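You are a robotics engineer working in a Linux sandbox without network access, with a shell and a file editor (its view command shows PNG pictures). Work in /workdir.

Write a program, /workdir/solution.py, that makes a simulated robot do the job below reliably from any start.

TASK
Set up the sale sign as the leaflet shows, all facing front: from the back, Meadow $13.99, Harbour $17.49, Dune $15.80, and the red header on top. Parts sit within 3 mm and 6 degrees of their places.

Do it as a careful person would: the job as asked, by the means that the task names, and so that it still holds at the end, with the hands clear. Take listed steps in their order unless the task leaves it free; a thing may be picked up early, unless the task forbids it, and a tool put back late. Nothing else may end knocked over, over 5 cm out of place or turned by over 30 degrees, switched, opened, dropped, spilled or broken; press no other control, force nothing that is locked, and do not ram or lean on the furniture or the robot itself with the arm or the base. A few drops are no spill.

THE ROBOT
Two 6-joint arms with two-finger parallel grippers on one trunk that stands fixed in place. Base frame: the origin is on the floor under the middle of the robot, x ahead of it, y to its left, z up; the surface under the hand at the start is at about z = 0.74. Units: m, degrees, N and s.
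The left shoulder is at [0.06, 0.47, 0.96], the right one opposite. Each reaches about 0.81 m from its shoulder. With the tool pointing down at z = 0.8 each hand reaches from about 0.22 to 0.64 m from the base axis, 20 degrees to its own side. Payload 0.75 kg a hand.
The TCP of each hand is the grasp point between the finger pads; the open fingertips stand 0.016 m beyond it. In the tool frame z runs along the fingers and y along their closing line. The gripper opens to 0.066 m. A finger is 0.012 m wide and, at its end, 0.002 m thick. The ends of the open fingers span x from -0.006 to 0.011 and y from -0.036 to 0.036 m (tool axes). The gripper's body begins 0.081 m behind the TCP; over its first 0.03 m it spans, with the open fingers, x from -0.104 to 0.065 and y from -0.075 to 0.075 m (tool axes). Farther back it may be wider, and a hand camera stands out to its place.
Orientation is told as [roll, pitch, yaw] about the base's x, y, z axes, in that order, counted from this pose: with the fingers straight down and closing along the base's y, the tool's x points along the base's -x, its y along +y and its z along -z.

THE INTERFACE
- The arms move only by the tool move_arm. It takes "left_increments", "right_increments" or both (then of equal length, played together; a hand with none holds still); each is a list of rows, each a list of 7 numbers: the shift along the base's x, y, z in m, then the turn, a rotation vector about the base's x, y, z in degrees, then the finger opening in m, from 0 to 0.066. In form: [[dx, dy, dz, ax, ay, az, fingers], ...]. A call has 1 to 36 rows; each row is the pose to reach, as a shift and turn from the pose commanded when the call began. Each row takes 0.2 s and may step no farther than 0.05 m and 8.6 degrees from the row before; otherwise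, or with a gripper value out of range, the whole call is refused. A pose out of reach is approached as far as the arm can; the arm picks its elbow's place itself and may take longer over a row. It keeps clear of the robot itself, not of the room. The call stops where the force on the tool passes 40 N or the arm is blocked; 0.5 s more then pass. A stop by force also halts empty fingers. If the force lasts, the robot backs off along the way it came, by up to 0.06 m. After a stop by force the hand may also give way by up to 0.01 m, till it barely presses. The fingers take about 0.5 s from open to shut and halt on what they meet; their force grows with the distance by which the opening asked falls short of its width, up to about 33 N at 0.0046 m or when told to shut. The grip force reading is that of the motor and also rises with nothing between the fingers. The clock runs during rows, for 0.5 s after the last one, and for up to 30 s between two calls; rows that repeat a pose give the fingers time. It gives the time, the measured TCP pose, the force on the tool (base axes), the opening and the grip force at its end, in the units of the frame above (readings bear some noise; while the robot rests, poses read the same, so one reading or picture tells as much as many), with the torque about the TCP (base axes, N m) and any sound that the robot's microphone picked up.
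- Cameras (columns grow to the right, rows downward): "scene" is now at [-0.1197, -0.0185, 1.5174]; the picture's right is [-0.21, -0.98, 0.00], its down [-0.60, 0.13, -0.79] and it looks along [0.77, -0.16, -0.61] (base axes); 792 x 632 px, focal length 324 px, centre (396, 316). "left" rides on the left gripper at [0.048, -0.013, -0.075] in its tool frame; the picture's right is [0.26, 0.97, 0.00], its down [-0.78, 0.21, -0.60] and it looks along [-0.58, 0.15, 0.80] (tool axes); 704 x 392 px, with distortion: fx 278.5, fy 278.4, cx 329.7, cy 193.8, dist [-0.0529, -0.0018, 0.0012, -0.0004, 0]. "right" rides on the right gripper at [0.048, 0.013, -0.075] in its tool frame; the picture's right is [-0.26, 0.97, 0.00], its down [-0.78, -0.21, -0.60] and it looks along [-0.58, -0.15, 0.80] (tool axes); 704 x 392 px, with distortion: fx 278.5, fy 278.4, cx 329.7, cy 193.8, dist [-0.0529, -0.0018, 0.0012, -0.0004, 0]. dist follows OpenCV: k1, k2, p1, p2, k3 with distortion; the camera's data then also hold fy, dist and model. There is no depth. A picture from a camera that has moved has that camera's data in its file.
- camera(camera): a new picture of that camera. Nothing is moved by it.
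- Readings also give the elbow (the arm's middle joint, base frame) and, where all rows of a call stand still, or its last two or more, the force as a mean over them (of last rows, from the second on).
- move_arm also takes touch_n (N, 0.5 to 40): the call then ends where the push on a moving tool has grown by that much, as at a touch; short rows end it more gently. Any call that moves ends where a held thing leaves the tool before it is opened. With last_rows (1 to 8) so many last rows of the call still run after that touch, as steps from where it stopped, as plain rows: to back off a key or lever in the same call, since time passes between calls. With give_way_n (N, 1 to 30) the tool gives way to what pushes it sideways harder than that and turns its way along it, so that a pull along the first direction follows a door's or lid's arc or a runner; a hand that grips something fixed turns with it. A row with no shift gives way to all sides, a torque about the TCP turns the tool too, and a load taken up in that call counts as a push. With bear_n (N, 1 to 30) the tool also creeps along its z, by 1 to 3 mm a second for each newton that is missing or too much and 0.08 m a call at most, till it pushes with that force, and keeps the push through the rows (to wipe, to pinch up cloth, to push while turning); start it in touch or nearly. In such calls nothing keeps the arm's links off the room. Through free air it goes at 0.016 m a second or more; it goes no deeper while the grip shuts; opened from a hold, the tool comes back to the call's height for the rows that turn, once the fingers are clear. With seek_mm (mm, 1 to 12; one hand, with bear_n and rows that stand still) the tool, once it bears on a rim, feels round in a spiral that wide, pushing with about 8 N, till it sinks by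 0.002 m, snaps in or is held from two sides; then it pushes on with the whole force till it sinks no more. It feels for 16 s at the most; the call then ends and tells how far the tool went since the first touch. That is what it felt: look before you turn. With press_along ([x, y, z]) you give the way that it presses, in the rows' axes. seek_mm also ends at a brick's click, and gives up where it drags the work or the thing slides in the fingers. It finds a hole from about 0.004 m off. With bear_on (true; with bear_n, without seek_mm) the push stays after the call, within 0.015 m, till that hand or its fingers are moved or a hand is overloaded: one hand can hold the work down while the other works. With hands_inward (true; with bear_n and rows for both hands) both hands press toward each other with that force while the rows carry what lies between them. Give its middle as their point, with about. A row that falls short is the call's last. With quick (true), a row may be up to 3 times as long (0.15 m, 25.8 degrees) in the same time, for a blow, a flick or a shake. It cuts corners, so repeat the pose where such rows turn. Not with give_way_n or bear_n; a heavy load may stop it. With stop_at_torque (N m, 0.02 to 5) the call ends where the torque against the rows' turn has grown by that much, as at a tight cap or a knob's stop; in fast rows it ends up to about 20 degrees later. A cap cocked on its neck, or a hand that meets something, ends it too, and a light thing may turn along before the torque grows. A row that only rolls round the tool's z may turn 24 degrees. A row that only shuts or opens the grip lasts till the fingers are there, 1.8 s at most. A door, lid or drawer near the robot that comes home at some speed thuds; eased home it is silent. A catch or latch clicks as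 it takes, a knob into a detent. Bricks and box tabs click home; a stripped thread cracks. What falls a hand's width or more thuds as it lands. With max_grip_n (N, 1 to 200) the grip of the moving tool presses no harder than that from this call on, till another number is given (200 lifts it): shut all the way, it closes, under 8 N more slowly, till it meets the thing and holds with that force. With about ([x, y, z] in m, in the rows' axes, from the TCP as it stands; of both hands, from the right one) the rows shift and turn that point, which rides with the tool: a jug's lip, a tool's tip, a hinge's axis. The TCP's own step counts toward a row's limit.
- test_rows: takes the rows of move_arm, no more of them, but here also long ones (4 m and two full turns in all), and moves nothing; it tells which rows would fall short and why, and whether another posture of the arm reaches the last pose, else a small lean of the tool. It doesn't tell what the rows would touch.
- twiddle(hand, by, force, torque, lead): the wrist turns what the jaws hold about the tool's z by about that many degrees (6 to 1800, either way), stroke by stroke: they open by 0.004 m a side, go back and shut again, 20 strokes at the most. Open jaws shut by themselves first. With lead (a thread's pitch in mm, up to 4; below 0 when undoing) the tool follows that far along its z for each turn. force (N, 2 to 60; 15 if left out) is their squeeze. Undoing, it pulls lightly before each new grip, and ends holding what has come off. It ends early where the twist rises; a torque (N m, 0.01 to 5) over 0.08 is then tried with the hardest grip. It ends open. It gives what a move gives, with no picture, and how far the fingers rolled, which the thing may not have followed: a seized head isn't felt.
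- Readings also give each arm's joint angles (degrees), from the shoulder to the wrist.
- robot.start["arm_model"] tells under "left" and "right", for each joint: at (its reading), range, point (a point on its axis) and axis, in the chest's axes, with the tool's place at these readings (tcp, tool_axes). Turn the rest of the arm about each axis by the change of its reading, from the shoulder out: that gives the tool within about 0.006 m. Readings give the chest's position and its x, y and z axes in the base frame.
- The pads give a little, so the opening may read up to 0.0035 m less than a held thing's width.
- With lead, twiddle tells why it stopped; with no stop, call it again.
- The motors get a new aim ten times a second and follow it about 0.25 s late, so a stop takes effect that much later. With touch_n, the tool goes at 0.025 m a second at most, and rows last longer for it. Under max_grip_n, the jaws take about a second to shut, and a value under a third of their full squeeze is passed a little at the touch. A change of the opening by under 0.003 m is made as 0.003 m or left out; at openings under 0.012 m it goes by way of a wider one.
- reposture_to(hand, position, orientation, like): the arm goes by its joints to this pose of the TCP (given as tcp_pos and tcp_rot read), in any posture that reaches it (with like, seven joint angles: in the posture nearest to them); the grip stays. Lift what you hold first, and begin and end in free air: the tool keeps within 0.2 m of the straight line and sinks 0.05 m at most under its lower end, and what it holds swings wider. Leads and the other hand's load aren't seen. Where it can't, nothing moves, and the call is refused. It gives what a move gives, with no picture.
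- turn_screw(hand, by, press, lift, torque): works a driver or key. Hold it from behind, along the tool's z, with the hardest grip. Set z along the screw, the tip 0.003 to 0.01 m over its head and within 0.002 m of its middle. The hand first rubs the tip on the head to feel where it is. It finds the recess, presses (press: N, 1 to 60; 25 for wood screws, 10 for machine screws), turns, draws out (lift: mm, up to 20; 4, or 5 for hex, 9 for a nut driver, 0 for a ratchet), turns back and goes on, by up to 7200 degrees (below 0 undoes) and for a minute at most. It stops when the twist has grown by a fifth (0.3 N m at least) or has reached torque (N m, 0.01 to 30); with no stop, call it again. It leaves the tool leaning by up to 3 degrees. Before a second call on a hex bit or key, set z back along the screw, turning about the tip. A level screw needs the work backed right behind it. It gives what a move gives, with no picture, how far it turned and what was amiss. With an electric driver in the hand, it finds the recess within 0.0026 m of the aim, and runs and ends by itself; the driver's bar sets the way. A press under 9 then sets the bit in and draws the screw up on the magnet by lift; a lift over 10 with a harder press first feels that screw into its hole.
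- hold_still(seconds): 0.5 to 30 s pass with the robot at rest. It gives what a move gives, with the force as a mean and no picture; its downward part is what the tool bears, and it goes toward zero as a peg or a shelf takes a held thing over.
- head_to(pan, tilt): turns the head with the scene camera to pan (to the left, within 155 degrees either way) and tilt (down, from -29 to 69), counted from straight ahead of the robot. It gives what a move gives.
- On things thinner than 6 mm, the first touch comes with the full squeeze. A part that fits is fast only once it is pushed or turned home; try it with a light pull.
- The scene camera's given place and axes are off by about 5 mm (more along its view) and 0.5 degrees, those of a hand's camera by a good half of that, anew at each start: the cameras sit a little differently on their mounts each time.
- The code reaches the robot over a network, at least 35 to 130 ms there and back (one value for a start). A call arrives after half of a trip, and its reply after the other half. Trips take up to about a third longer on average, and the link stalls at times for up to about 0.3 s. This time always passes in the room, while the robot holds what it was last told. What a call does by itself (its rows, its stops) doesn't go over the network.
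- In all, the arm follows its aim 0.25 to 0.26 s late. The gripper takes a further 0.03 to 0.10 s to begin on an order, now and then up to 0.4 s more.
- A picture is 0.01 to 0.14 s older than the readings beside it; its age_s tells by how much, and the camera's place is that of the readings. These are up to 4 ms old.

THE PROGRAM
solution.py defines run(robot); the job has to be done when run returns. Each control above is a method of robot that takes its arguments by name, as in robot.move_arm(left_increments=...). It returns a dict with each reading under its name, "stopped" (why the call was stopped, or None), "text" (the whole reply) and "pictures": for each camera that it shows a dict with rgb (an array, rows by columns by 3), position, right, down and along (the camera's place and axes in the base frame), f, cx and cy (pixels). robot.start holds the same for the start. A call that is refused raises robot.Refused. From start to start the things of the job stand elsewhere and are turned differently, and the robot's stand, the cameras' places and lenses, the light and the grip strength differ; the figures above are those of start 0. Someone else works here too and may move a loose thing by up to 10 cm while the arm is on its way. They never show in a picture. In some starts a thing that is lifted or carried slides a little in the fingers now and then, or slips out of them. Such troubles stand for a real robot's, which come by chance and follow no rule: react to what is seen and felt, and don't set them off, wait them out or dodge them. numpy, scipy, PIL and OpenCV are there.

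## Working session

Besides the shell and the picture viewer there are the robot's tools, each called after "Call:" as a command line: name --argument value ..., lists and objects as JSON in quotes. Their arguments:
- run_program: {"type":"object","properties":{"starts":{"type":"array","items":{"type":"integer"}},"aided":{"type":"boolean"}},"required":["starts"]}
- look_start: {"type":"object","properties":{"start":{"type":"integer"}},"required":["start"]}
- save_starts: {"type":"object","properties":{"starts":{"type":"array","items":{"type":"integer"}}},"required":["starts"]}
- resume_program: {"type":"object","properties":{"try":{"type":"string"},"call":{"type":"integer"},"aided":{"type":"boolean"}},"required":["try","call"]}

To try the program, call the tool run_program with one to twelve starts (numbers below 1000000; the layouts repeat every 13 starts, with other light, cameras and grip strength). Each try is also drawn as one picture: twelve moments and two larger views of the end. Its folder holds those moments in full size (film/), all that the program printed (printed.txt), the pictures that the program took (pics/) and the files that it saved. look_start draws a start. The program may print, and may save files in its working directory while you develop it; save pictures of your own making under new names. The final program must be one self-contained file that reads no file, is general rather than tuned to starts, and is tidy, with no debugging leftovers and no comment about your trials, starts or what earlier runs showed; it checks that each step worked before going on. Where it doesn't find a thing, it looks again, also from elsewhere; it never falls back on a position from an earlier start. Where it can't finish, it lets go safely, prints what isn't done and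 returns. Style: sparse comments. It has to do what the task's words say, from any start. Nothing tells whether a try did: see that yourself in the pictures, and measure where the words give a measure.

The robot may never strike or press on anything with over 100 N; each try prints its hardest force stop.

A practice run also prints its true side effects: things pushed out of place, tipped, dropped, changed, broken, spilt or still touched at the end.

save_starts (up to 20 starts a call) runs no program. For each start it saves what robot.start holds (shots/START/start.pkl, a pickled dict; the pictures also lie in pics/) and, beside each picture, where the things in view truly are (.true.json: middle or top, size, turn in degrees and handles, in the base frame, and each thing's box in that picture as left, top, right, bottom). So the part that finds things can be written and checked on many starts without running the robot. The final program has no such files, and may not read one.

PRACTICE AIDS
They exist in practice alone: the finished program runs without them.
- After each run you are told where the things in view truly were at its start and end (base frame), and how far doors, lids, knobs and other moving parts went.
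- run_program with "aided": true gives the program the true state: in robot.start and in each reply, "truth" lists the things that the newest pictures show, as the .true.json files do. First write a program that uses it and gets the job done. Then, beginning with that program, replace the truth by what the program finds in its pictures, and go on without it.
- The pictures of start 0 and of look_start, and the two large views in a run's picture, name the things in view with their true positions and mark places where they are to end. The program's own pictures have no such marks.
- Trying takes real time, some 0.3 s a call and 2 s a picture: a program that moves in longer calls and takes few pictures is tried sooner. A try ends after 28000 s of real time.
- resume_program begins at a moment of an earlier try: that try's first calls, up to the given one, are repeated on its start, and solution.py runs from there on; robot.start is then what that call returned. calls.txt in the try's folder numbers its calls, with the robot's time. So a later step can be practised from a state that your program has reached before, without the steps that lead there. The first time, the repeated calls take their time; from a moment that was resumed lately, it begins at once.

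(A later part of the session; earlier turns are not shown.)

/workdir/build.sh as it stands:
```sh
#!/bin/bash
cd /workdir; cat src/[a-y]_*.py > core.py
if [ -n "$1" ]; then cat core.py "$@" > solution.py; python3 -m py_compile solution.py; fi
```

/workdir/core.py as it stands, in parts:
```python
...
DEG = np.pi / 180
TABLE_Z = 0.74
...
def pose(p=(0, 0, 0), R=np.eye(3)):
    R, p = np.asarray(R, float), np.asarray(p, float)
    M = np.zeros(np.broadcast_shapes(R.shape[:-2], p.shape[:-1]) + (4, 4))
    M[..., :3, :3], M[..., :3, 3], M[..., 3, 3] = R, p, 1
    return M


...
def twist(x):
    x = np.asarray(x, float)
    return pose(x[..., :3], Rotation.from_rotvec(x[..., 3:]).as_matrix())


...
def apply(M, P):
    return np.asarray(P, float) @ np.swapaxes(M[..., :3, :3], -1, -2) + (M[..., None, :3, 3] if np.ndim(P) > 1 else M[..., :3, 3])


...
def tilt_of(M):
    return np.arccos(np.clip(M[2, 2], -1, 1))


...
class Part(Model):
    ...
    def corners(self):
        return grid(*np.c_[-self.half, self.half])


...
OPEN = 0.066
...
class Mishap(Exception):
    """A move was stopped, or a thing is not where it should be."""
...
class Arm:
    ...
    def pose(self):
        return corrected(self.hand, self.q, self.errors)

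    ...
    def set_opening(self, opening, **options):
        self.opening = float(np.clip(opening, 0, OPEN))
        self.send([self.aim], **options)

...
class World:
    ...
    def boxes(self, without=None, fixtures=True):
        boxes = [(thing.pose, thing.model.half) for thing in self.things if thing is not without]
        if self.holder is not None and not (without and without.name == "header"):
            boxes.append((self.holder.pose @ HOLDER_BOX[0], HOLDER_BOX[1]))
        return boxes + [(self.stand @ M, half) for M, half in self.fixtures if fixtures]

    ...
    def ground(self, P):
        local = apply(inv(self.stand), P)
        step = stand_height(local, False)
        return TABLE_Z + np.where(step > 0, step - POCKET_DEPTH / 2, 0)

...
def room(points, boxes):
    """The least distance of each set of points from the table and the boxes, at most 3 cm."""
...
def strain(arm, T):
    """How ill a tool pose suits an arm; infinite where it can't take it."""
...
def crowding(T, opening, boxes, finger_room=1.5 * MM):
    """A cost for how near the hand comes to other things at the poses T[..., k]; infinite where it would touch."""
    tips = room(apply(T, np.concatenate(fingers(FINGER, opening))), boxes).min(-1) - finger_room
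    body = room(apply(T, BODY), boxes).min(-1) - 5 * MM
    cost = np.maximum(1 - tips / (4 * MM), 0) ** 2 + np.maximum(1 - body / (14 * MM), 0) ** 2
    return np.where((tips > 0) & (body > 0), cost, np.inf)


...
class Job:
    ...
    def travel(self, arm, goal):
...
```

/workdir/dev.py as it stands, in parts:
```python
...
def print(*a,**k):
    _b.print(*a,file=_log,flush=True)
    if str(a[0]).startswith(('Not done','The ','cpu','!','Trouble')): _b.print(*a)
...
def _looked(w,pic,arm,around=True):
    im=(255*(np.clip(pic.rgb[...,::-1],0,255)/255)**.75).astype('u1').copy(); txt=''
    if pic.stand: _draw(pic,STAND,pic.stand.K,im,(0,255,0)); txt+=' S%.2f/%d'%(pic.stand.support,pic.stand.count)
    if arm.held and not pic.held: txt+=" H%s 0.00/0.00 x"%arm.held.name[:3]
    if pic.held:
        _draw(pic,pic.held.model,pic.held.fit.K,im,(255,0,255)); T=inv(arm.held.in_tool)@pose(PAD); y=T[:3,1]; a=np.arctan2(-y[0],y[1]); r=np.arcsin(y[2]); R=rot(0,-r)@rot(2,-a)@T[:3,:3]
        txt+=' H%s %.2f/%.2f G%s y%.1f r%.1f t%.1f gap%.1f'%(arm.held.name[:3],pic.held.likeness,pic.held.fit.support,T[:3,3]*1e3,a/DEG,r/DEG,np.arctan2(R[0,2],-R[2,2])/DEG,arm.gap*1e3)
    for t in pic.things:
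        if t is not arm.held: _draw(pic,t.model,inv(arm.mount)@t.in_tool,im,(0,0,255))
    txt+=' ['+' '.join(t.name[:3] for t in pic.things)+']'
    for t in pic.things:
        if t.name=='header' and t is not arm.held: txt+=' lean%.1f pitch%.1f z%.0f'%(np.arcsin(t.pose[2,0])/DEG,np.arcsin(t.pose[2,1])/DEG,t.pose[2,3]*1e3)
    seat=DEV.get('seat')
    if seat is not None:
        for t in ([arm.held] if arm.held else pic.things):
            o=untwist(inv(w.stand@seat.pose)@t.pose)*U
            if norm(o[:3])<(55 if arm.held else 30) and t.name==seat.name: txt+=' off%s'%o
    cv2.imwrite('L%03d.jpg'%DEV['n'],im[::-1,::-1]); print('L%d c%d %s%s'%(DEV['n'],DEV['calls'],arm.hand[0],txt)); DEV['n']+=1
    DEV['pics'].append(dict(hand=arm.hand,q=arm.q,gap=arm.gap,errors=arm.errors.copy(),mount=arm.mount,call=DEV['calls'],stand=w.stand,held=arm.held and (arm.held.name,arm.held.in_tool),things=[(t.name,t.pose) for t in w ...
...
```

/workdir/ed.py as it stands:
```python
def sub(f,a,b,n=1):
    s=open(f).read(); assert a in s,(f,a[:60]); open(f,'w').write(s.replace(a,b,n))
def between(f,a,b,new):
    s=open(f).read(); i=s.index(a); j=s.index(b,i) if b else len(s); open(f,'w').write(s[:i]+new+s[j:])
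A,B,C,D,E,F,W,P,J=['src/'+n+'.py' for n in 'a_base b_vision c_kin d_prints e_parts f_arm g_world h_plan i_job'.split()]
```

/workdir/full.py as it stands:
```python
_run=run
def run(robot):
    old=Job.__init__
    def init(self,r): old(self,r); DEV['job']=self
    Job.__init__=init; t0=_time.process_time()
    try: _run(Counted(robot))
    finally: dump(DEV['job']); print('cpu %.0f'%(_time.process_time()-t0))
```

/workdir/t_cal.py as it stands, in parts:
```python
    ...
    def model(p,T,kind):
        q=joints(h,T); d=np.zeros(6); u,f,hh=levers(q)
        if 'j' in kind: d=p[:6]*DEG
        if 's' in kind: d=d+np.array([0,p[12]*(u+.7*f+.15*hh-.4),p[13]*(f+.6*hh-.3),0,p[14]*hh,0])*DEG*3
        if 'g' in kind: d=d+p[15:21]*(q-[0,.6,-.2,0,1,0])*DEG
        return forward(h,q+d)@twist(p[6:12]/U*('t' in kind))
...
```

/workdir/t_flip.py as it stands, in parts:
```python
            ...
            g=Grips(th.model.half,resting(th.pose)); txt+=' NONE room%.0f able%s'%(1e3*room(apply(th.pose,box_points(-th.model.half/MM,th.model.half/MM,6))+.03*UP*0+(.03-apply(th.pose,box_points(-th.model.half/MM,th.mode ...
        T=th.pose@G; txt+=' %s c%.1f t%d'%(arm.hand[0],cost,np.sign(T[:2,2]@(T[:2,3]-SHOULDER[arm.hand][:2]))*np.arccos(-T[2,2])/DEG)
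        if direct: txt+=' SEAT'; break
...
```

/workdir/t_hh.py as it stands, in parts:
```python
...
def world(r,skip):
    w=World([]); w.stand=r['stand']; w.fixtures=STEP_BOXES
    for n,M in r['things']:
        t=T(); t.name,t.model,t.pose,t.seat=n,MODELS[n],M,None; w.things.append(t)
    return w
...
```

```bash
cd /workdir; sed -i 's/np.arccos(-T\[2,2\])/np.arccos(min(1,-T[2,2]))/' t_flip.py; python3 t_flip.py 4 30 > v/1.txt & python3 t_flip.py 2 30 > v/2.txt; wait; cat v/1.txt v/2.txt | awk '{n=gsub(/>/,">"); c[n]++; if(n>2||/NONE/||!/SEAT/) print} END{for(k in c) print k,c[k]}' | cut -c1-220
```

```text
1 31
2 29
```

```bash
cd /workdir; cat > st_slip.py <<'E'

_lift=Job.lift; _rng=np.random.default_rng(int(_time.time())); _todo=set(_rng.choice(['meadow','harbour','dune'],2,replace=False))|set(_rng.choice(list('1394750'),4,replace=False))
def _l(self,arm,thing):
    _lift(self,arm,thing)
    if thing.name in _todo:
        _todo.remove(thing.name)
        for _ in range(300):
            p=np.array([_rng.uniform(.36,.5),arm.side*_rng.uniform(0,.33),TABLE_Z+_rng.uniform(.05,.07)]); p[2]+=self.world.ground(p)-TABLE_Z
            T=pose(p,(twist(np.r_[0,0,0,_rng.normal(size=3)*.7])@arm.pose)[:3,:3])
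            if np.isfinite(strain(arm,T)) and tilt_of(T@thing.in_tool)>35*DEG and crowding(T[None,None],OPEN,self.world.boxes(thing),.02)[0]<.5 and room(apply(T@thing.in_tool,thing.model.corners()),self.world.boxes(thing))>.015: break
        else: return
        self.travel(arm,T); print('! drop',thing.name,(p*1e3).round(),'c%d'%DEV['calls'])
        arm.set_opening(OPEN); self.robot.hold_still(seconds=1); arm.set_opening(0); raise Mishap('dropped')
Job.lift=_l
E
python3 - <<'E'
from ed import *
sub('dev.py',"txt+=' ['+' '.join(t.name[:3] for t in pic.things)+']'","txt+=' ['+' '.join(t.name[:3]+('?%s%.1f'%(str(t.pose[:3,2].round(1)).replace(' ',''),np.max(t.votes)) if t.model.bare else '') for t in pic.things)+']'")
E
./build.sh dev.py full.py st_slip.py; cat sm.py
```

```text
import sys,re,glob
for d in sorted(glob.glob('runs/%s_*'%sys.argv[1])):
    out=''; L=open(d+'/log.txt').read().split('\n'); prevG=None; notes=[]
    for l in L:
        if l.startswith('====='): w=l.split(); out+=' |%s%s'%(w[1][:3] if w[1]!='the' else 'H','' if w[1]=='the' else w[4][0])+'@'+w[-1][1:]+' '
        elif l.startswith('Trouble'): out+='!'; notes.append(l[:110])
        elif l.startswith('  --'): out+={'reach':'T','straighten':'S','inspect':' ?','set_down':'s','insert':'I','drop_in':'d','view':'V','balance':'B','nudge':'N'}.get(l.split()[1],'?'); prevG=None if 'reach' in l else prevG
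        elif l.startswith('L'):
            m=re.search(r' H(\w+) (\S+)/(\S+) G\[(.*?)\] y(\S+) r(\S+) t(\S+)',l)
            out+='.'
            if m:
                G=[float(x) for x in m[4].split()]+[float(m[7])]
                if float(m[2])<(.6 if m[1].isdigit() else .5) or float(m[3])<.66: out=out[:-1]+'x'
                if prevG and (max(abs(a-b) for a,b in zip(G[:3],prevG))>2.5 or abs(G[3]-prevG[3])>4): notes.append('%s slip %s->%s'%(l.split()[0],prevG,G))
                prevG=G
        elif 'TEXT' in l or 'stopped' in l or l.startswith('!'): notes.append(l.strip()[:150])
    print(d[5:],out); [print('    ',n) for n in notes[:8]]
```

Call:
run_program --starts '[41,43,44,50]'

```text
start 41: the program ran to its end; ended at 1763 s after 918 calls; force stops 0; side effects: none; picture: runs/026_start41/film.png
truly, at the start (base frame, m): dune style block middle [0.377, -0.023, 0.754], turned -65.0 degrees; harbour style block middle [0.579, -0.249, 0.754], turned -81.0 degrees; meadow style block middle [0.594, -0.107, 0.754], turned -79.0 degrees; number one cube middle [0.526, 0.357, 0.754], turned -95.0 degrees; number five cube middle [0.659, 0.404, 0.754], turned -86.0 degrees; number eight cube middle [0.613, 0.266, 0.754], turned -75.0 degrees; number zero cube middle [0.519, -0.117, 0.754], turned -61.0 degrees; number one cube middle [0.379, -0.095, 0.754], turned -115.0 degrees; number seven cube middle [0.547, 0.311, 0.754], turned -102.0 degrees; number four cube middle [0.664, 0.306, 0.754], turned -91.0 degrees; number nine cube middle [0.451, 0.256, 0.754], turned -74.0 degrees; number one cube middle [0.558, 0.518, 0.754], turned -100.0 degrees; number three cube middle [0.719, 0.385, 0.754], turned -92.0 degrees; number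 nine cube middle [0.427, 0.389, 0.754], turned -85.0 degrees; number nine cube middle [0.475, 0.453, 0.754], turned -105.0 degrees; sale header middle [0.667, -0.182, 0.781], turned -97.0 degrees
truly, at the end (base frame, m): dune style block middle [0.504, 0.174, 0.767], turned -90.0 degrees; harbour style block middle [0.569, 0.175, 0.779], turned -90.0 degrees; meadow style block middle [0.636, 0.175, 0.791], turned -90.0 degrees; number one cube middle [0.504, 0.102, 0.767], turned -89.0 degrees; number five cube middle [0.503, 0.07, 0.767], turned -90.0 degrees; number eight cube middle [0.504, 0.028, 0.767], turned -90.0 degrees; number zero cube middle [0.504, -0.004, 0.767], turned -89.0 degrees; number one cube middle [0.635, 0.103, 0.791], turned -90.0 degrees; number seven cube middle [0.57, 0.069, 0.779], turned -90.0 degrees; number four cube middle [0.57, 0.029, 0.779], turned -90.0 degrees; number nine cube middle [0.636, -0.004, 0.791], turned -90.0 degrees; number one cube middle [0.57, 0.103, 0.779], turned -90.0 degrees; number three cube middle [0.636, 0.07, 0.791], turned -90.0 degrees; number nine cube middle [0.635, 0.029, 0.791], turned -90.0 degrees; number nine cube middle [0.571, -0.004, 0.779], turned -90.0 degrees; sale header middle [0.682, 0.09, 0.819], turned -90.0 degrees
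! drop meadow [ 487. -196.  809.] c56
Trouble: dropped.
Trouble: the meadow has left the fingers.
Trouble: stopped in row 6 (left hand): the held thing left the tool; the commanded pose is now the measured one.
Trouble: the meadow has left the fingers.
! drop 9 [369. 155. 806.] c138
Trouble: dropped.
Trouble: the 9 has left the fingers.
! drop 3 [412. 198. 802.] c255
Trouble: dropped.
Trouble: the 3 has left the fingers.
Trouble: the left arm fell short of its goal.
Trouble: the 3 is not where it was, or can't be reached.
! drop 4 [495.  78. 817.] c475
Trouble: dropped.
Trouble: the 4 has left the fingers.
! drop 7 [397. 303. 793.] c579
Trouble: dropped.
Trouble: the 7 has left the fingers.
Trouble: the 7 is not where it was, or can't be reached.
Trouble: the 7 is not where it was, or can't be reached.
Trouble: the left arm fell short of its goal.
! drop dune [415.  93. 797.] c729
Trouble: dropped.
Trouble: the dune has left the fingers.
The sign is set up.
cpu 199

start 43: the program ran to its end; ended at 1879 s after 930 calls; force stops 1, the hardest at 43 N; side effects: sign figure is still touched; picture: runs/026_start43/film.png
truly, at the start (base frame, m): dune style block middle [0.349, -0.208, 0.754], turned -67.0 degrees; harbour style block middle [0.563, -0.459, 0.754], turned -86.0 degrees; meadow style block middle [0.608, -0.313, 0.754], turned -83.0 degrees; number one cube middle [0.411, 0.021, 0.754], turned -131.0 degrees; number five cube middle [0.659, 0.153, 0.754], turned -98.0 degrees; number eight cube middle [0.662, 0.096, 0.754], turned -70.0 degrees; number zero cube middle [0.533, -0.274, 0.754], turned -82.0 degrees; number one cube middle [0.385, -0.361, 0.754], turned -122.0 degrees; number seven cube middle [0.545, 0.123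, 0.754], turned -100.0 degrees; number four cube middle [0.565, 0.054, 0.754], turned -108.0 degrees; number nine cube middle [0.487, 0.086, 0.754], turned -82.0 degrees; number one cube middle [0.37, 0.172, 0.754], turned -110.0 degrees; number three cube middle [0.479, 0.287, 0.754], turned -59.0 degrees; number nine cube middle [0.405, 0.12, 0.754], turned -120.0 degrees; number nine cube middle [0.638, 0.307, 0.754], turned -74.0 degrees; sale header middle [0.676, -0.39, 0.781], turned -101.0 degrees
truly, at the end (base frame, m): dune style block middle [0.503, -0.027, 0.767], turned -90.0 degrees; harbour style block middle [0.569, -0.027, 0.779], turned -90.0 degrees; meadow style block middle [0.635, -0.027, 0.791], turned -90.0 degrees; number one cube middle [0.504, -0.099, 0.767], turned -89.0 degrees; number five cube middle [0.309, -0.138, 0.785], turned -149.0 degrees; number eight cube middle [0.662, 0.096, 0.754], turned -70.0 degrees; number zero cube middle [0.533, -0.274, 0.754], turned -82.0 degrees; number one cube middle [0.569, -0.099, 0.779], turned -89.0 degrees; number seven cube middle [0.57, -0.131, 0.779], turned -90.0 degrees; number four cube middle [0.569, -0.173, 0.779], turned -90.0 degrees; number nine cube middle [0.635, -0.173, 0.791], turned -90.0 degrees; number one cube middle [0.37, 0.172, 0.754], turned -110.0 degrees; number three cube middle [0.636, -0.13, 0.791], turned -90.0 degrees; number nine cube middle [0.636, -0.205, 0.791], turned -90.0 degrees; number nine cube middle [0.569, -0.205, 0.779], turned -90.0 degrees; sale header middle [0.676, -0.39, 0.781], turned -101.0 degrees
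be reached.
! drop 7 [404. 117. 806.] c561
Trouble: dropped.
Trouble: the 7 has left the fingers.
! drop 4 [428. 265. 800.] c612
Trouble: dropped.
Trouble: the 4 has left the fingers.
Trouble: the 4 is not where it was, or can't be reached.
Trouble: the 4 is not where it was, or can't be reached.
! drop dune [ 364. -233.  805.] c755
Trouble: dropped.
Trouble: the dune has left the fingers.
! drop 5 [399. 320. 809.] c809
Trouble: dropped.
Trouble: the 5 has left the fingers.
Trouble: the 5 is not where it was, or can't be reached.
Trouble: the 5 is not where it was, or can't be reached.
Trouble: stopped in row 5 (right hand): the force on the tool passed its limit at 43 N (the readings are from after the stop); the commanded pose is now the measured one.
Trouble: there is no room for the 5.
Trouble: there is no room for the 5.
Trouble: there is no room for the 5.
Trouble: there is no room for the 5.
Trouble: there is no room for the 5.
Trouble: there is no room for the 5.
Trouble: there is no room for the 5.
Trouble: there is no room for the 5.
Trouble: there is no room for the 5.
Trouble: there is no room for the 5.
Trouble: there is no room for the 5.
Trouble: there is no room for the 5.
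Trouble: there is no room for the 5.
Trouble: there is no room for the 5.
Trouble: there is no room for the 5.
Trouble: there is no room for the 5.
Trouble: there is no room for the 5.
Trouble: there is no room for the 5.
Trouble: there is no room for the 5.
Trouble: there is no room for the 5.
Trouble: there is no room for the 5.
Trouble: there is no room for the 5.
Trouble: there is no room for the 5.
Trouble: there is no room for the 5.
Trouble: there is no room for the 5.
Trouble: there is no room for the 5.
Trouble: there is no room for the 5.
Trouble: there is no room for the 5.
Trouble: there is no room for the 5.
Trouble: there is no room for the 5.
Trouble: there is no room for the 5.
Trouble: there is no room for the 5.
Trouble: there is no room for the 5.
Trouble: there is no room for the 5.
Trouble: there is no room for the 5.
Trouble: there is no room for the 5.
Trouble: there is no room for the 5.
Trouble: there is no room for the 5.
Trouble: there is no room for the 5.
Trouble: there is no room for the 5.
Trouble: there is no room for the 5.
Trouble: there is no room for the 5.
Trouble: there is no room for the 5.
Trouble: there is no room for the 5.
Not done: 1 in the back row, 5 in the front row, 8 in the front row, 0 in the front row, the header
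cpu 221

start 44: the program ran to its end; ended at 1928 s after 1015 calls; force stops 0; side effects: none; picture: runs/026_start44/film.png
truly, at the start (base frame, m): dune style block middle [0.391, -0.204, 0.754], turned -81.0 degrees; harbour style block middle [0.428, -0.404, 0.754], turned -93.0 degrees; meadow style block middle [0.597, -0.337, 0.754], turned -76.0 degrees; number one cube middle [0.423, 0.093, 0.754], turned -126.0 degrees; number five cube middle [0.729, 0.188, 0.754], turned -56.0 degrees; number eight cube middle [0.632, 0.053, 0.754], turned -70.0 degrees; number zero cube middle [0.444, -0.312, 0.754], turned -120.0 degrees; number one cube middle [0.521, -0.384, 0.754], turned -93.0 degrees; number seven cube middle [0.537, 0.08, 0.754], turned -57.0 degrees; number four cube middle [0.56, 0.139, 0.754], turned -134.0 degrees; number nine cube middle [0.613, 0.139, 0.754], turned -107.0 degrees; number one cube middle [0.424, 0.151, 0.754], turned -65.0 degrees; number three cube middle [0.608, 0.235, 0.754], turned -108.0 degrees; number nine cube middle [0.452, 0.211, 0.754], turned -85.0 degrees; number nine cube middle [0.54, 0.298, 0.754], turned -57.0 degrees; sale header middle [0.674, -0.381, 0.781], turned -91.0 degrees
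truly, at the end (base frame, m): dune style block middle [0.504, -0.026, 0.767], turned -90.0 degrees; harbour style block middle [0.569, -0.026, 0.779], turned -90.0 degrees; meadow style block middle [0.635, -0.026, 0.791], turned -90.0 degrees; number one cube middle [0.504, -0.099, 0.767], turned -90.0 degrees; number five cube middle [0.505, -0.13, 0.767], turned -90.0 degrees; number eight cube middle [0.504, -0.173, 0.767], turned -89.0 degrees; number zero cube middle [0.505, -0.204, 0.767], turned -91.0 degrees; number one cube middle [0.57, -0.098, 0.779], turned -90.0 degrees; number seven cube middle [0.57, -0.13, 0.779], turned -90.0 degrees; number four cube middle [0.57, -0.172, 0.779], turned -90.0 degrees; number nine cube middle [0.571, -0.204, 0.779], turned -90.0 degrees; number one cube middle [0.636, -0.097, 0.791], turned -90.0 degrees; number three cube middle [0.636, -0.13, 0.791], turned -90.0 degrees; number nine cube middle [0.636, -0.204, 0.791], turned -90.0 degrees; number nine cube middle [0.637, -0.171, 0.791], turned -90.0 degrees; sale header middle [0.683, -0.11, 0.819], turned -90.0 degrees
! drop meadow [377.  -8. 797.] c58
Trouble: dropped.
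Trouble: the meadow has left the fingers.
! drop 3 [396. 294. 794.] c131
Trouble: dropped.
Trouble: the 3 has left the fingers.
Trouble: the 3 is not where it was, or can't be reached.
! drop 9 [385. 324. 802.] c230
Trouble: dropped.
Trouble: the 9 has left the fingers.
Trouble: the 9 is not where it was, or can't be reached.
Trouble: the 9 is not where it was, or can't be reached.
Trouble: the 9 is not where it was, or can't be reached.
Trouble: the 9 is not where it was, or can't be reached.
! drop 7 [381.  47. 804.] c653
Trouble: dropped.
Trouble: the 7 has left the fingers.
Trouble: the 7 is not where it was, or can't be reached.
Trouble: the 7 is not where it was, or can't be reached.
! drop 4 [446. 306. 797.] c726
Trouble: dropped.
Trouble: the 4 has left the fingers.
! drop dune [ 474. -123.  827.] c830
Trouble: dropped.
Trouble: the dune has left the fingers.
Trouble: the 8 is not where it was, or can't be reached.
The sign is set up.
cpu 245

start 50: the program ran to its end; ended at 2305 s after 1164 calls; force stops 0; side effects: none; picture: runs/026_start50/film.png
truly, at the start (base frame, m): dune style block middle [0.371, -0.199, 0.754], turned -124.0 degrees; harbour style block middle [0.472, -0.324, 0.754], turned -57.0 degrees; meadow style block middle [0.633, -0.293, 0.754], turned -62.0 degrees; number one cube middle [0.41, 0.09, 0.754], turned -89.0 degrees; number five cube middle [0.657, 0.095, 0.754], turned -87.0 degrees; number eight cube middle [0.597, 0.069, 0.754], turned -101.0 degrees; number zero cube middle [0.545, -0.315, 0.754], turned -67.0 degrees; number one cube middle [0.402, -0.393, 0.754], turned -126.0 degrees; number seven cube middle [0.541, 0.129, 0.754], turned -86.0 degrees; number four cube middle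 [0.633, 0.154, 0.754], turned -98.0 degrees; number nine cube middle [0.481, 0.056, 0.754], turned -116.0 degrees; number one cube middle [0.535, 0.314, 0.754], turned -110.0 degrees; number three cube middle [0.595, 0.283, 0.754], turned -84.0 degrees; number nine cube middle [0.424, 0.22, 0.754], turned -71.0 degrees; number nine cube middle [0.478, 0.246, 0.754], turned -83.0 degrees; sale header middle [0.77, -0.363, 0.781], turned -71.0 degrees
truly, at the end (base frame, m): dune style block middle [0.504, -0.026, 0.767], turned -90.0 degrees; harbour style block middle [0.57, -0.025, 0.779], turned -90.0 degrees; meadow style block middle [0.637, -0.025, 0.791], turned -90.0 degrees; number one cube middle [0.571, -0.096, 0.779], turned -90.0 degrees; number five cube middle [0.505, -0.129, 0.767], turned -90.0 degrees; number eight cube middle [0.505, -0.172, 0.767], turned -90.0 degrees; number zero cube middle [0.505, -0.204, 0.767], turned -90.0 degrees; number one cube middle [0.637, -0.096, 0.791], turned -90.0 degrees; number seven cube middle [0.571, -0.129, 0.779], turned -90.0 degrees; number four cube middle [0.571, -0.171, 0.779], turned -89.0 degrees; number nine cube middle [0.637, -0.203, 0.791], turned -90.0 degrees; number one cube middle [0.505, -0.097, 0.767], turned -90.0 degrees; number three cube middle [0.636, -0.129, 0.791], turned -90.0 degrees; number nine cube middle [0.571, -0.203, 0.779], turned -90.0 degrees; number nine cube middle [0.637, -0.171, 0.791], turned -90.0 degrees; sale header middle [0.683, -0.109, 0.819], turned -90.0 degrees
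! drop meadow [377.  -8. 797.] c56
Trouble: dropped.
Trouble: the meadow has left the fingers.
! drop 3 [385. 324. 802.] c113
Trouble: dropped.
Trouble: the 3 has left the fingers.
Trouble: the 3 is not where it was, or can't be reached.
Trouble: the 3 is not where it was, or can't be reached.
Trouble: the 3 is not where it was, or can't be reached.
! drop 9 [402.   1. 809.] c251
Trouble: dropped.
Trouble: the 9 has left the fingers.
! drop 7 [396. 330. 798.] c366
Trouble: dropped.
Trouble: the 7 has left the fingers.
Trouble: the 7 is not gripped well.
Trouble: the 7 is not where it was, or can't be reached.
Trouble: the 7 is not gripped well.
Trouble: the 7 is not where it was, or can't be reached.
Trouble: the 7 is not where it was, or can't be reached.
! drop 4 [413. 217. 806.] c568
Trouble: dropped.
Trouble: the 4 has left the fingers.
Trouble: the 4 is not where it was, or can't be reached.
! drop dune [415. -93. 797.] c715
Trouble: dropped.
Trouble: the dune has left the fingers.
Trouble: the 7 is not where it was, or can't be reached.
Trouble: the 7 is not where it was, or can't be reached.
Trouble: the 7 is not where it was, or can't be reached.
The sign is set up.
cpu 306
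```

```bash
cd /workdir; ls; wc -l src/*.py; ls runs | tail -8
```

```text
__pycache__
boot.pkl
boot.py
boot2.pkl
boot2.py
boot3.py
build.sh
core.py
core_old.py
dev.py
dollar.py
e1.py
e2.py
e3.py
e4.py
e5.py
e6.py
ed.py
exp_lib.py
fing.pkl
fing.py
fing2.py
frD.pkl
full.py
geo.py
hf.pkl
ik.py
kin.py
lib0.py
log_a.pkl
log_b.pkl
log_c.pkl
mont.py
obs.pkl
off.py
p1.txt
p2.txt
pics
runs
shots
show.py
sign0.pkl
sign1.pkl
sign2.pkl
signfit.py
signfit2.py
signfit3.py
sm.py
solution.py
src
src_v1
src_v2
src_v3
src_v4
st_drop.py
st_head.py
st_slip.py
start0
t_b.py
t_bal.py
t_body.py
t_cal.py
t_det.py
t_err.py
t_face.py
t_fit.py
t_flip.py
t_fr.py
t_fr2.py
t_fr3.py
t_fs.py
t_g.py
t_h2.py
t_h3.py
t_h4.py
t_h5.py
t_head.py
t_hh.py
t_hp.py
t_hs.py
t_hz.py
t_leaf.py
t_m.py
t_m2.py
t_m3.py
t_mv.py
t_mv2.py
t_plan.py
t_r2.py
t_r3.py
t_r4.py
t_reach.py
t_s2.py
t_scale.py
t_scene.py
t_sign.py
t_stand2.py
t_tu.py
t_x.py
t_y.py
true.pkl
v
vis0.py
    83 src/a_base.py
   375 src/b_vision.py
    71 src/c_kin.py
    66 src/d_prints.py
   225 src/e_parts.py
   165 src/f_arm.py
   362 src/g_world.py
   315 src/h_plan.py
   370 src/i_job.py
  2032 total
024_start51
025_start41
025_start43
025_start47
026_start41
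026_start43
026_start44
026_start50
```

```bash
cd /workdir; cat src/i_job.py
```

```text
# ---------------------------------------------------------------- the job

# Where the pads go in the stand's frame, their tilt in degrees, and how much of the arm's bearing they follow.
STAND_VIEWS = [(0.03, 0.04, 0.15, 15, 0.5), (0, 0, 0.12, 30, 1), (0.12, 0.09, 0.13, 20, 0.7), (0, 0.08, 0.13, 0, 0.2),
               (0.06, 0.02, 0.12, 10, 0.7), (-0.03, 0.05, 0.11, 25, 0.6), (0.08, 0.1, 0.11, 15, 1)]


class Job:
    def __init__(self, robot):
        self.robot = robot
        self.arms = [Arm(robot, "left"), Arm(robot, "right")]
        self.world = World(self.arms)
        self.plan = Planner(self.world)
        self.active = None
        self.oriented = False
        self.open_views = {}
        self.pockets = [Pocket(name, row, column) for row, block, price in ROWS for column, name in enumerate([block, *price])]
        self.slot = Slot()
        self.seats = self.pockets + [self.slot]

    # -- getting about

    def park(self, arm):
        rest = tool_pose((0.32, 0.47 * arm.side, 0.99))
        if arm.miss(rest) < 0.03:
            return
        if self.world.stand is None:
            above = shifted(arm.pose, max(0.97 - arm.pose[2, 3], 0) * UP)
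            arm.follow(joint_path(arm.hand, np.array([arm.pose, above, rest])))
        else:
            arm.follow(self.plan.route(arm, rest))
        arm.restate_aim()

    def travel(self, arm, goal):
        if self.active not in (None, arm):
            self.park(self.active)
        self.active = arm
        for _ in range(2):
            arm.follow(self.plan.route(arm, goal))
            if arm.miss(goal) < 12 * MM:
                return
            arm.restate_aim()
        raise Mishap(f"the {arm.hand} arm fell short of its goal")

    def look(self, arm, around=True):
        self.check_grip(arm)
        return self.world.look(arm, around)

    def check_grip(self, arm):
        thing = arm.held
        if thing and arm.gap < min(2 * thing.model.half.min() - 4.5 * MM, 0.02):
            arm.release(OPEN)
            self.world.forget(thing)
            raise Mishap(f"the {thing.name} has left the fingers")

    # -- finding things

    def survey(self):
        if self.oriented:
            return True
        for arm in self.arms:
            arm.opening = OPEN
            self.park(arm)
            any(arm.find_mount() for _ in range(3))
            self.open_views[arm] = arm.picture()
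        if not any(map(self.world.find_stand, self.head_views())):
            raise Mishap("the stand is not to be seen")
        if self.world.header not in self.world.things:
            any(map(self.world.find_header, self.head_views()))
        for arm in self.arms[::-1]:
            self.view_stand(arm)
        self.oriented = True
        self.search(lambda: not self.world.lacking(), self.world.stand[:3, 3], 0.3)
        return True

    def head_views(self):
        for arm in self.arms:
            self.park(arm)
        for pan in (-10, -28, 10, 28):
            self.robot.head_to(pan=pan, tilt=40)
            yield Picture(self.robot.camera(camera="scene")["pictures"]["scene"])

    def view(self, thing):
        """Look at a part from near by. Gives the parts that are seen there."""
        arm, T = self.plan.view_of(self.open_views, thing)
        if arm is None:
            return []
        arm.opening = OPEN
        self.travel(arm, T)
        return self.look(arm).things

    def view_stand(self, arm):
        """Look at the stand from a few poses, which tells the errors of the arm's readings."""
        found = 0
        for x, y, z, tilt, share in STAND_VIEWS:
            p = apply(self.world.stand, (x, y * arm.side, z))
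            out = unit((p - SHOULDER[arm.hand]) * [1, 1, 0])
            views = tool_pose(p - out * np.arange(0, 0.2, 0.01)[:, None], tilt * DEG, share * np.arctan2(out[1], out[0]))
            self.travel(arm, views[np.argmax(strain(arm, views) < 0.5)])
            found += self.look(arm, found > 0).stand is not None
            if found == 3:
                break
        if not found:
            raise Mishap(f"the {arm.hand} camera doesn't see the stand")

    def search(self, done, about, radius):
        """Look over the table, nearest to a point first, until done() says so."""
        weight = np.exp(-norm(CELLS[:, :2] - about[:2], axis=1) / radius)
        for _ in range(2):
            for _ in range(16):
                if done():
                    return True
                arm, view = self.plan.next_view(self.open_views, weight * ~self.world.seen)
                if arm is None:
                    break
                arm.opening = OPEN
                self.travel(arm, view)
                self.look(arm)
                self.world.seen |= in_view(self.open_views[arm], view @ arm.mount, CELLS)
            self.world.seen[:] = False
        return done()

    def find(self, name):
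        if name != "header":
            self.search(lambda: name not in self.world.lacking(), self.world.last_places.get(name, self.world.stand[:3, 3]), 0.1)
            return bool(self.world.loose(name))
        for _ in range(3):
            if any(thing in self.view(thing) for thing in self.world.loose(name)):
                return True
            any(map(self.world.find_header, self.head_views()))
        return False

    # -- handling

    def reach(self, thing, seat, places):
        """Bring open fingers round a part. Gives the arm, and whether the part can go straight to its seat."""
        name = thing.name
        for _ in range(4):
            _, arm, grip, width, direct = self.plan.choose(thing, seat, places)
            if arm is None:
                break
            before = thing.pose
            arm.opening = opening_for(width)
            self.travel(arm, hovering(levelled(thing.pose) @ grip))
            if thing not in self.look(arm).things:
                break
            if thing.name != name:
                raise Mishap(f"the {name} looks different from near by")
            T = levelled(thing.pose) @ grip
            stages = np.array([[T, hovering(T, 0.3), hovering(T, 0.6)]])
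            if (norm(before[:3, 3] - thing.pose[:3, 3]) < 12 * MM and angle_between(before, thing.pose) < 12 * DEG
                    and np.isfinite(stage_costs(arm, stages, np.array([arm.opening]), self.world.boxes(thing), True, 0)[0])):
                for goal, tolerance in ((hovering(T, 0.45), 2 * MM), (T, 1.5 * MM)):
                    arm.line(goal)
                    arm.settle(goal, tolerance)
                return arm, direct
        self.world.forget(thing)
        raise Mishap(f"the {name} is not where it was, or can't be reached")

    def lift(self, arm, thing):
        start, opening = arm.pose, arm.opening
        arm.grip(thing)
        width = 2 * np.abs(thing.in_tool[1, :3]) @ thing.model.half
        if width - 4 * MM < arm.gap < width + 14 * MM:
            arm.line(shifted(arm.pose, 0.04 * UP))
            if arm.gap < width + 0.6 * MM:
                self.look(arm)
                return
            arm.line(start)
        arm.release(opening)
        arm.line(hovering(start))
        raise Mishap(f"the {thing.name} is not gripped well")

    def set_down(self, arm, seat=None, places=None):
        thing, width = arm.held, arm.gap + MM
        for _ in range(4):
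            _, place = self.plan.best_place(arm, thing, inv(thing.in_tool), width, places or self.plan.places(thing, seat))
            if place is None:
                _, place = self.plan.best_place(arm, thing, inv(thing.in_tool), width, self.plan.places(thing, None))
            if place is None:
                raise Mishap(f"there is no room for the {thing.name}")
            self.travel(arm, shifted(place @ inv(thing.in_tool), 0.04 * UP))
            known = len(self.world.things)
            self.look(arm)
            T = place @ inv(thing.in_tool)
            if len(self.world.things) <= known and np.isfinite(strain(arm, T)):
                break
            places = None
        arm.line(shifted(T, 6 * MM * UP), shifted(T, -(4 if thing.name == "header" else 2) * MM * UP))
        self.leave(arm)

    def leave(self, arm):
        arm.relax()
        if arm.held.name == "header":
            self.balance(arm, arm.held)
        else:
            arm.release(opening_for(arm.gap + MM))
        arm.line(arm.pose @ pose((0, 0, -0.025)), hovering(arm.pose))
        self.look(arm)

    def balance(self, arm, thing):
        """Let the header come to rest between loose fingers, until it is seen to stand by itself."""
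        arm.release(0.008)
        for _ in range(6):
            self.robot.hold_still(seconds=1)
            arm.set_opening(0.026)
            lean, sure = self.world.see_lean(arm, thing)
            if sure and norm(lean) < 4.5 * DEG:
                break
            arm.set_opening(0.008)
            arm.line(shifted(arm.pose, -2 * MM * sure * unit(lean)))
        arm.set_opening(0.036)

    def insert(self, arm, seat):
        """Lower one corner of the leaning part into its seat, slide it into the seat's corner, and let it stand up."""
        thing = arm.held

        def tool(*entry):
            return self.world.stand @ seat.entry(arm.side, *entry) @ inv(thing.in_tool)

        for tries in range(5):
            costs, (lean,) = self.plan.seat_costs(arm, thing, seat, inv(thing.in_tool)[None])
            if not np.isfinite(costs[0]):
                return False
            entering, grip = np.maximum(lean, seat.entering), thing.in_tool
            self.travel(arm, tool(entering, 3.5, 3.5, 22))
            first = self.look(arm, False)
            arm.line(tool(entering, 3.5, 3.5, 6))
            second = self.look(arm, False)
            if not (first.stand or second.stand or seat.resurveyed):
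                self.oriented, seat.resurveyed = False, True
                raise Mishap("the stand is not seen where it was")
            if angle_between(grip, thing.in_tool) > 4 * DEG:
                continue
            arm.settle(tool(entering, 3.5, 3.5, 2.5), 1.5 * MM)
            deeper = -1.5 * MM * min(tries, 2) * UP
            arm.line(*[shifted(tool(*entry), deeper) for entry in seat.stroke(entering, lean)], step=2 * MM)
            self.look(arm, False)
            arm.relax()
            if seat.entered(inv(self.world.stand) @ thing.pose, arm.side, tries):
                self.drop_in(arm, seat, tool((0, 0), 3, 0, -4))
                return True
            arm.line(shifted(arm.pose, 0.025 * UP))
        return False

    def drop_in(self, arm, seat, upright):
        """Let the part fall home. The header is pushed upright between the loose fingers, so that it slides down."""
        thing = arm.held
        arm.release(arm.gap + (11 if seat is self.slot else 5) * MM)
        thing.or_at = self.world.stand @ seat.pose
        if seat is self.slot:
            skews = np.arange(-24, 25) * DEG
            T = upright @ pose(PAD, rot(0, skews)) @ pose(-PAD)
            costs = strain(arm, T) + np.abs(skews) / (3 * DEG)
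            if np.isfinite(costs.min()):
                arm.line(T[costs.argmin()], step=2 * MM)
            arm.set_opening(0.04)
        arm.line(shifted(arm.pose, 0.02 * UP), hovering(arm.pose))
        if seat is self.slot:
            if thing in self.view(thing) and tilt_of(thing.pose) > 2 * DEG and self.world.is_at(thing, seat):
                self.straighten(thing)
        else:
            self.look(arm)
            if not self.seated(seat):
                self.view(thing)

    def straighten(self, thing):
        """Shift the header to its place in the slot with a light pinch. A hard grip would jam it there."""
        arm, _ = self.reach(thing, self.slot, self.plan.places(thing, self.slot))
        M, pinched = inv(self.world.stand @ self.slot.pose) @ thing.pose, apply(inv(thing.pose) @ arm.pose, PAD)
        back, along = (pinched - apply(M, pinched))[0], -apply(M, -thing.model.half * UP)[1]
        along = along + 2.5 * MM * np.sign(along) if M[2, 3] > 3 * MM else 0
        goal = shifted(arm.pose, self.world.stand[:3, :3] @ [back, along, 0])
        arm.set_opening(0, max_grip_n=4)
        arm.line(goal, step=2 * MM)
        arm.set_opening(0.04)
        arm.line(shifted(arm.pose, 0.02 * UP), hovering(arm.pose))
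        thing.or_at = self.world.stand @ self.slot.pose
        self.view(thing)

    def empty_hands(self):
        for arm in self.arms:
            self.check_grip(arm)
            thing = arm.held
            if thing:
                thing.place(arm, thing.in_tool)
                if room(apply(thing.pose, thing.model.corners()), self.world.boxes(thing)) < 2 * MM:
                    self.leave(arm)
                else:
                    self.set_down(arm)

    # -- the order of the work

    def seated(self, seat):
        for thing in self.world.loose(seat.name):
            if thing.sighted and not any(thing is arm.held for arm in self.arms) and self.world.misfit(thing, seat) < 1:
                thing.seat = seat
        return any(thing.seat is seat for thing in self.world.things)

    def advance(self, seat):
        """Take the next step towards filling a seat. True if there is none left to take."""
        if self.survey() and self.seated(seat) or not self.find(seat.name) or self.seated(seat):
            return True
        near = [thing for thing in self.world.things if not thing.seat and self.world.is_at(thing, seat)]
        strays = [thing for thing in near if thing.name != seat.name]
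        if strays:
            arm, _ = self.reach(strays[0], None, self.plan.places(strays[0], None))
            self.lift(arm, strays[0])
            self.set_down(arm)
        elif near and seat is self.slot:
            self.straighten(near[0])
        else:
            loose = self.world.loose(seat.name)
            loose = near or [thing for thing in loose if thing.model.bare] or loose
            places = self.plan.places(loose[0], seat)
            thing = min(loose, key=lambda thing: self.plan.choose(thing, seat, places)[0])
            arm, direct = self.reach(thing, seat, places)
            self.lift(arm, thing)
            if not (direct and self.insert(arm, seat)):
                self.set_down(arm, seat, places)
        return self.seated(seat)

    def inspect(self):
        """Look at the seated parts once more. One that isn't seen in its place counts as loose again."""
        pending = [thing for thing in self.world.things if thing.seat]
        for thing in pending * 2:
            if thing in pending:
                right = [other for other in self.view(thing) if other.seat and self.world.misfit(other, other.seat) < 1]
                pending = [other for other in pending if other not in right]
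        for thing in pending:
            thing.seat, thing.sighted = None, False
        return True

    def retire(self):
        for arm in self.arms:
            self.park(arm)
        return True

    def persist(self, tries, step, *arguments):
        """Repeat a step until it is done, with empty hands before each try."""
        for _ in range(tries):
            try:
                self.empty_hands()
                if step(*arguments):
                    return True
            except Mishap as mishap:
                print(f"Trouble: {mishap}.")
        return False

    def missing(self):
        return [seat for seat in self.seats if not any(thing.seat is seat for thing in self.world.things)]

    def work(self):
        for _ in range(3):
            if not self.missing() or not self.persist(3, self.survey):
                return
            side = np.sign(self.world.stand[1, 3])
            for seat in sorted(self.pockets, key=lambda s: (-s.row, s.name in DIGITS, side * s.pose[1, 3])) + [self.slot]:
                self.persist(10, self.advance, seat)
            self.persist(3, self.inspect)


def run(robot):
    job = Job(robot)
    job.work()
    job.persist(5, job.retire)
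    missing = [seat.label for seat in job.missing()]
    print("Not done: " + ", ".join(missing) if missing else "The sign is set up.")
```

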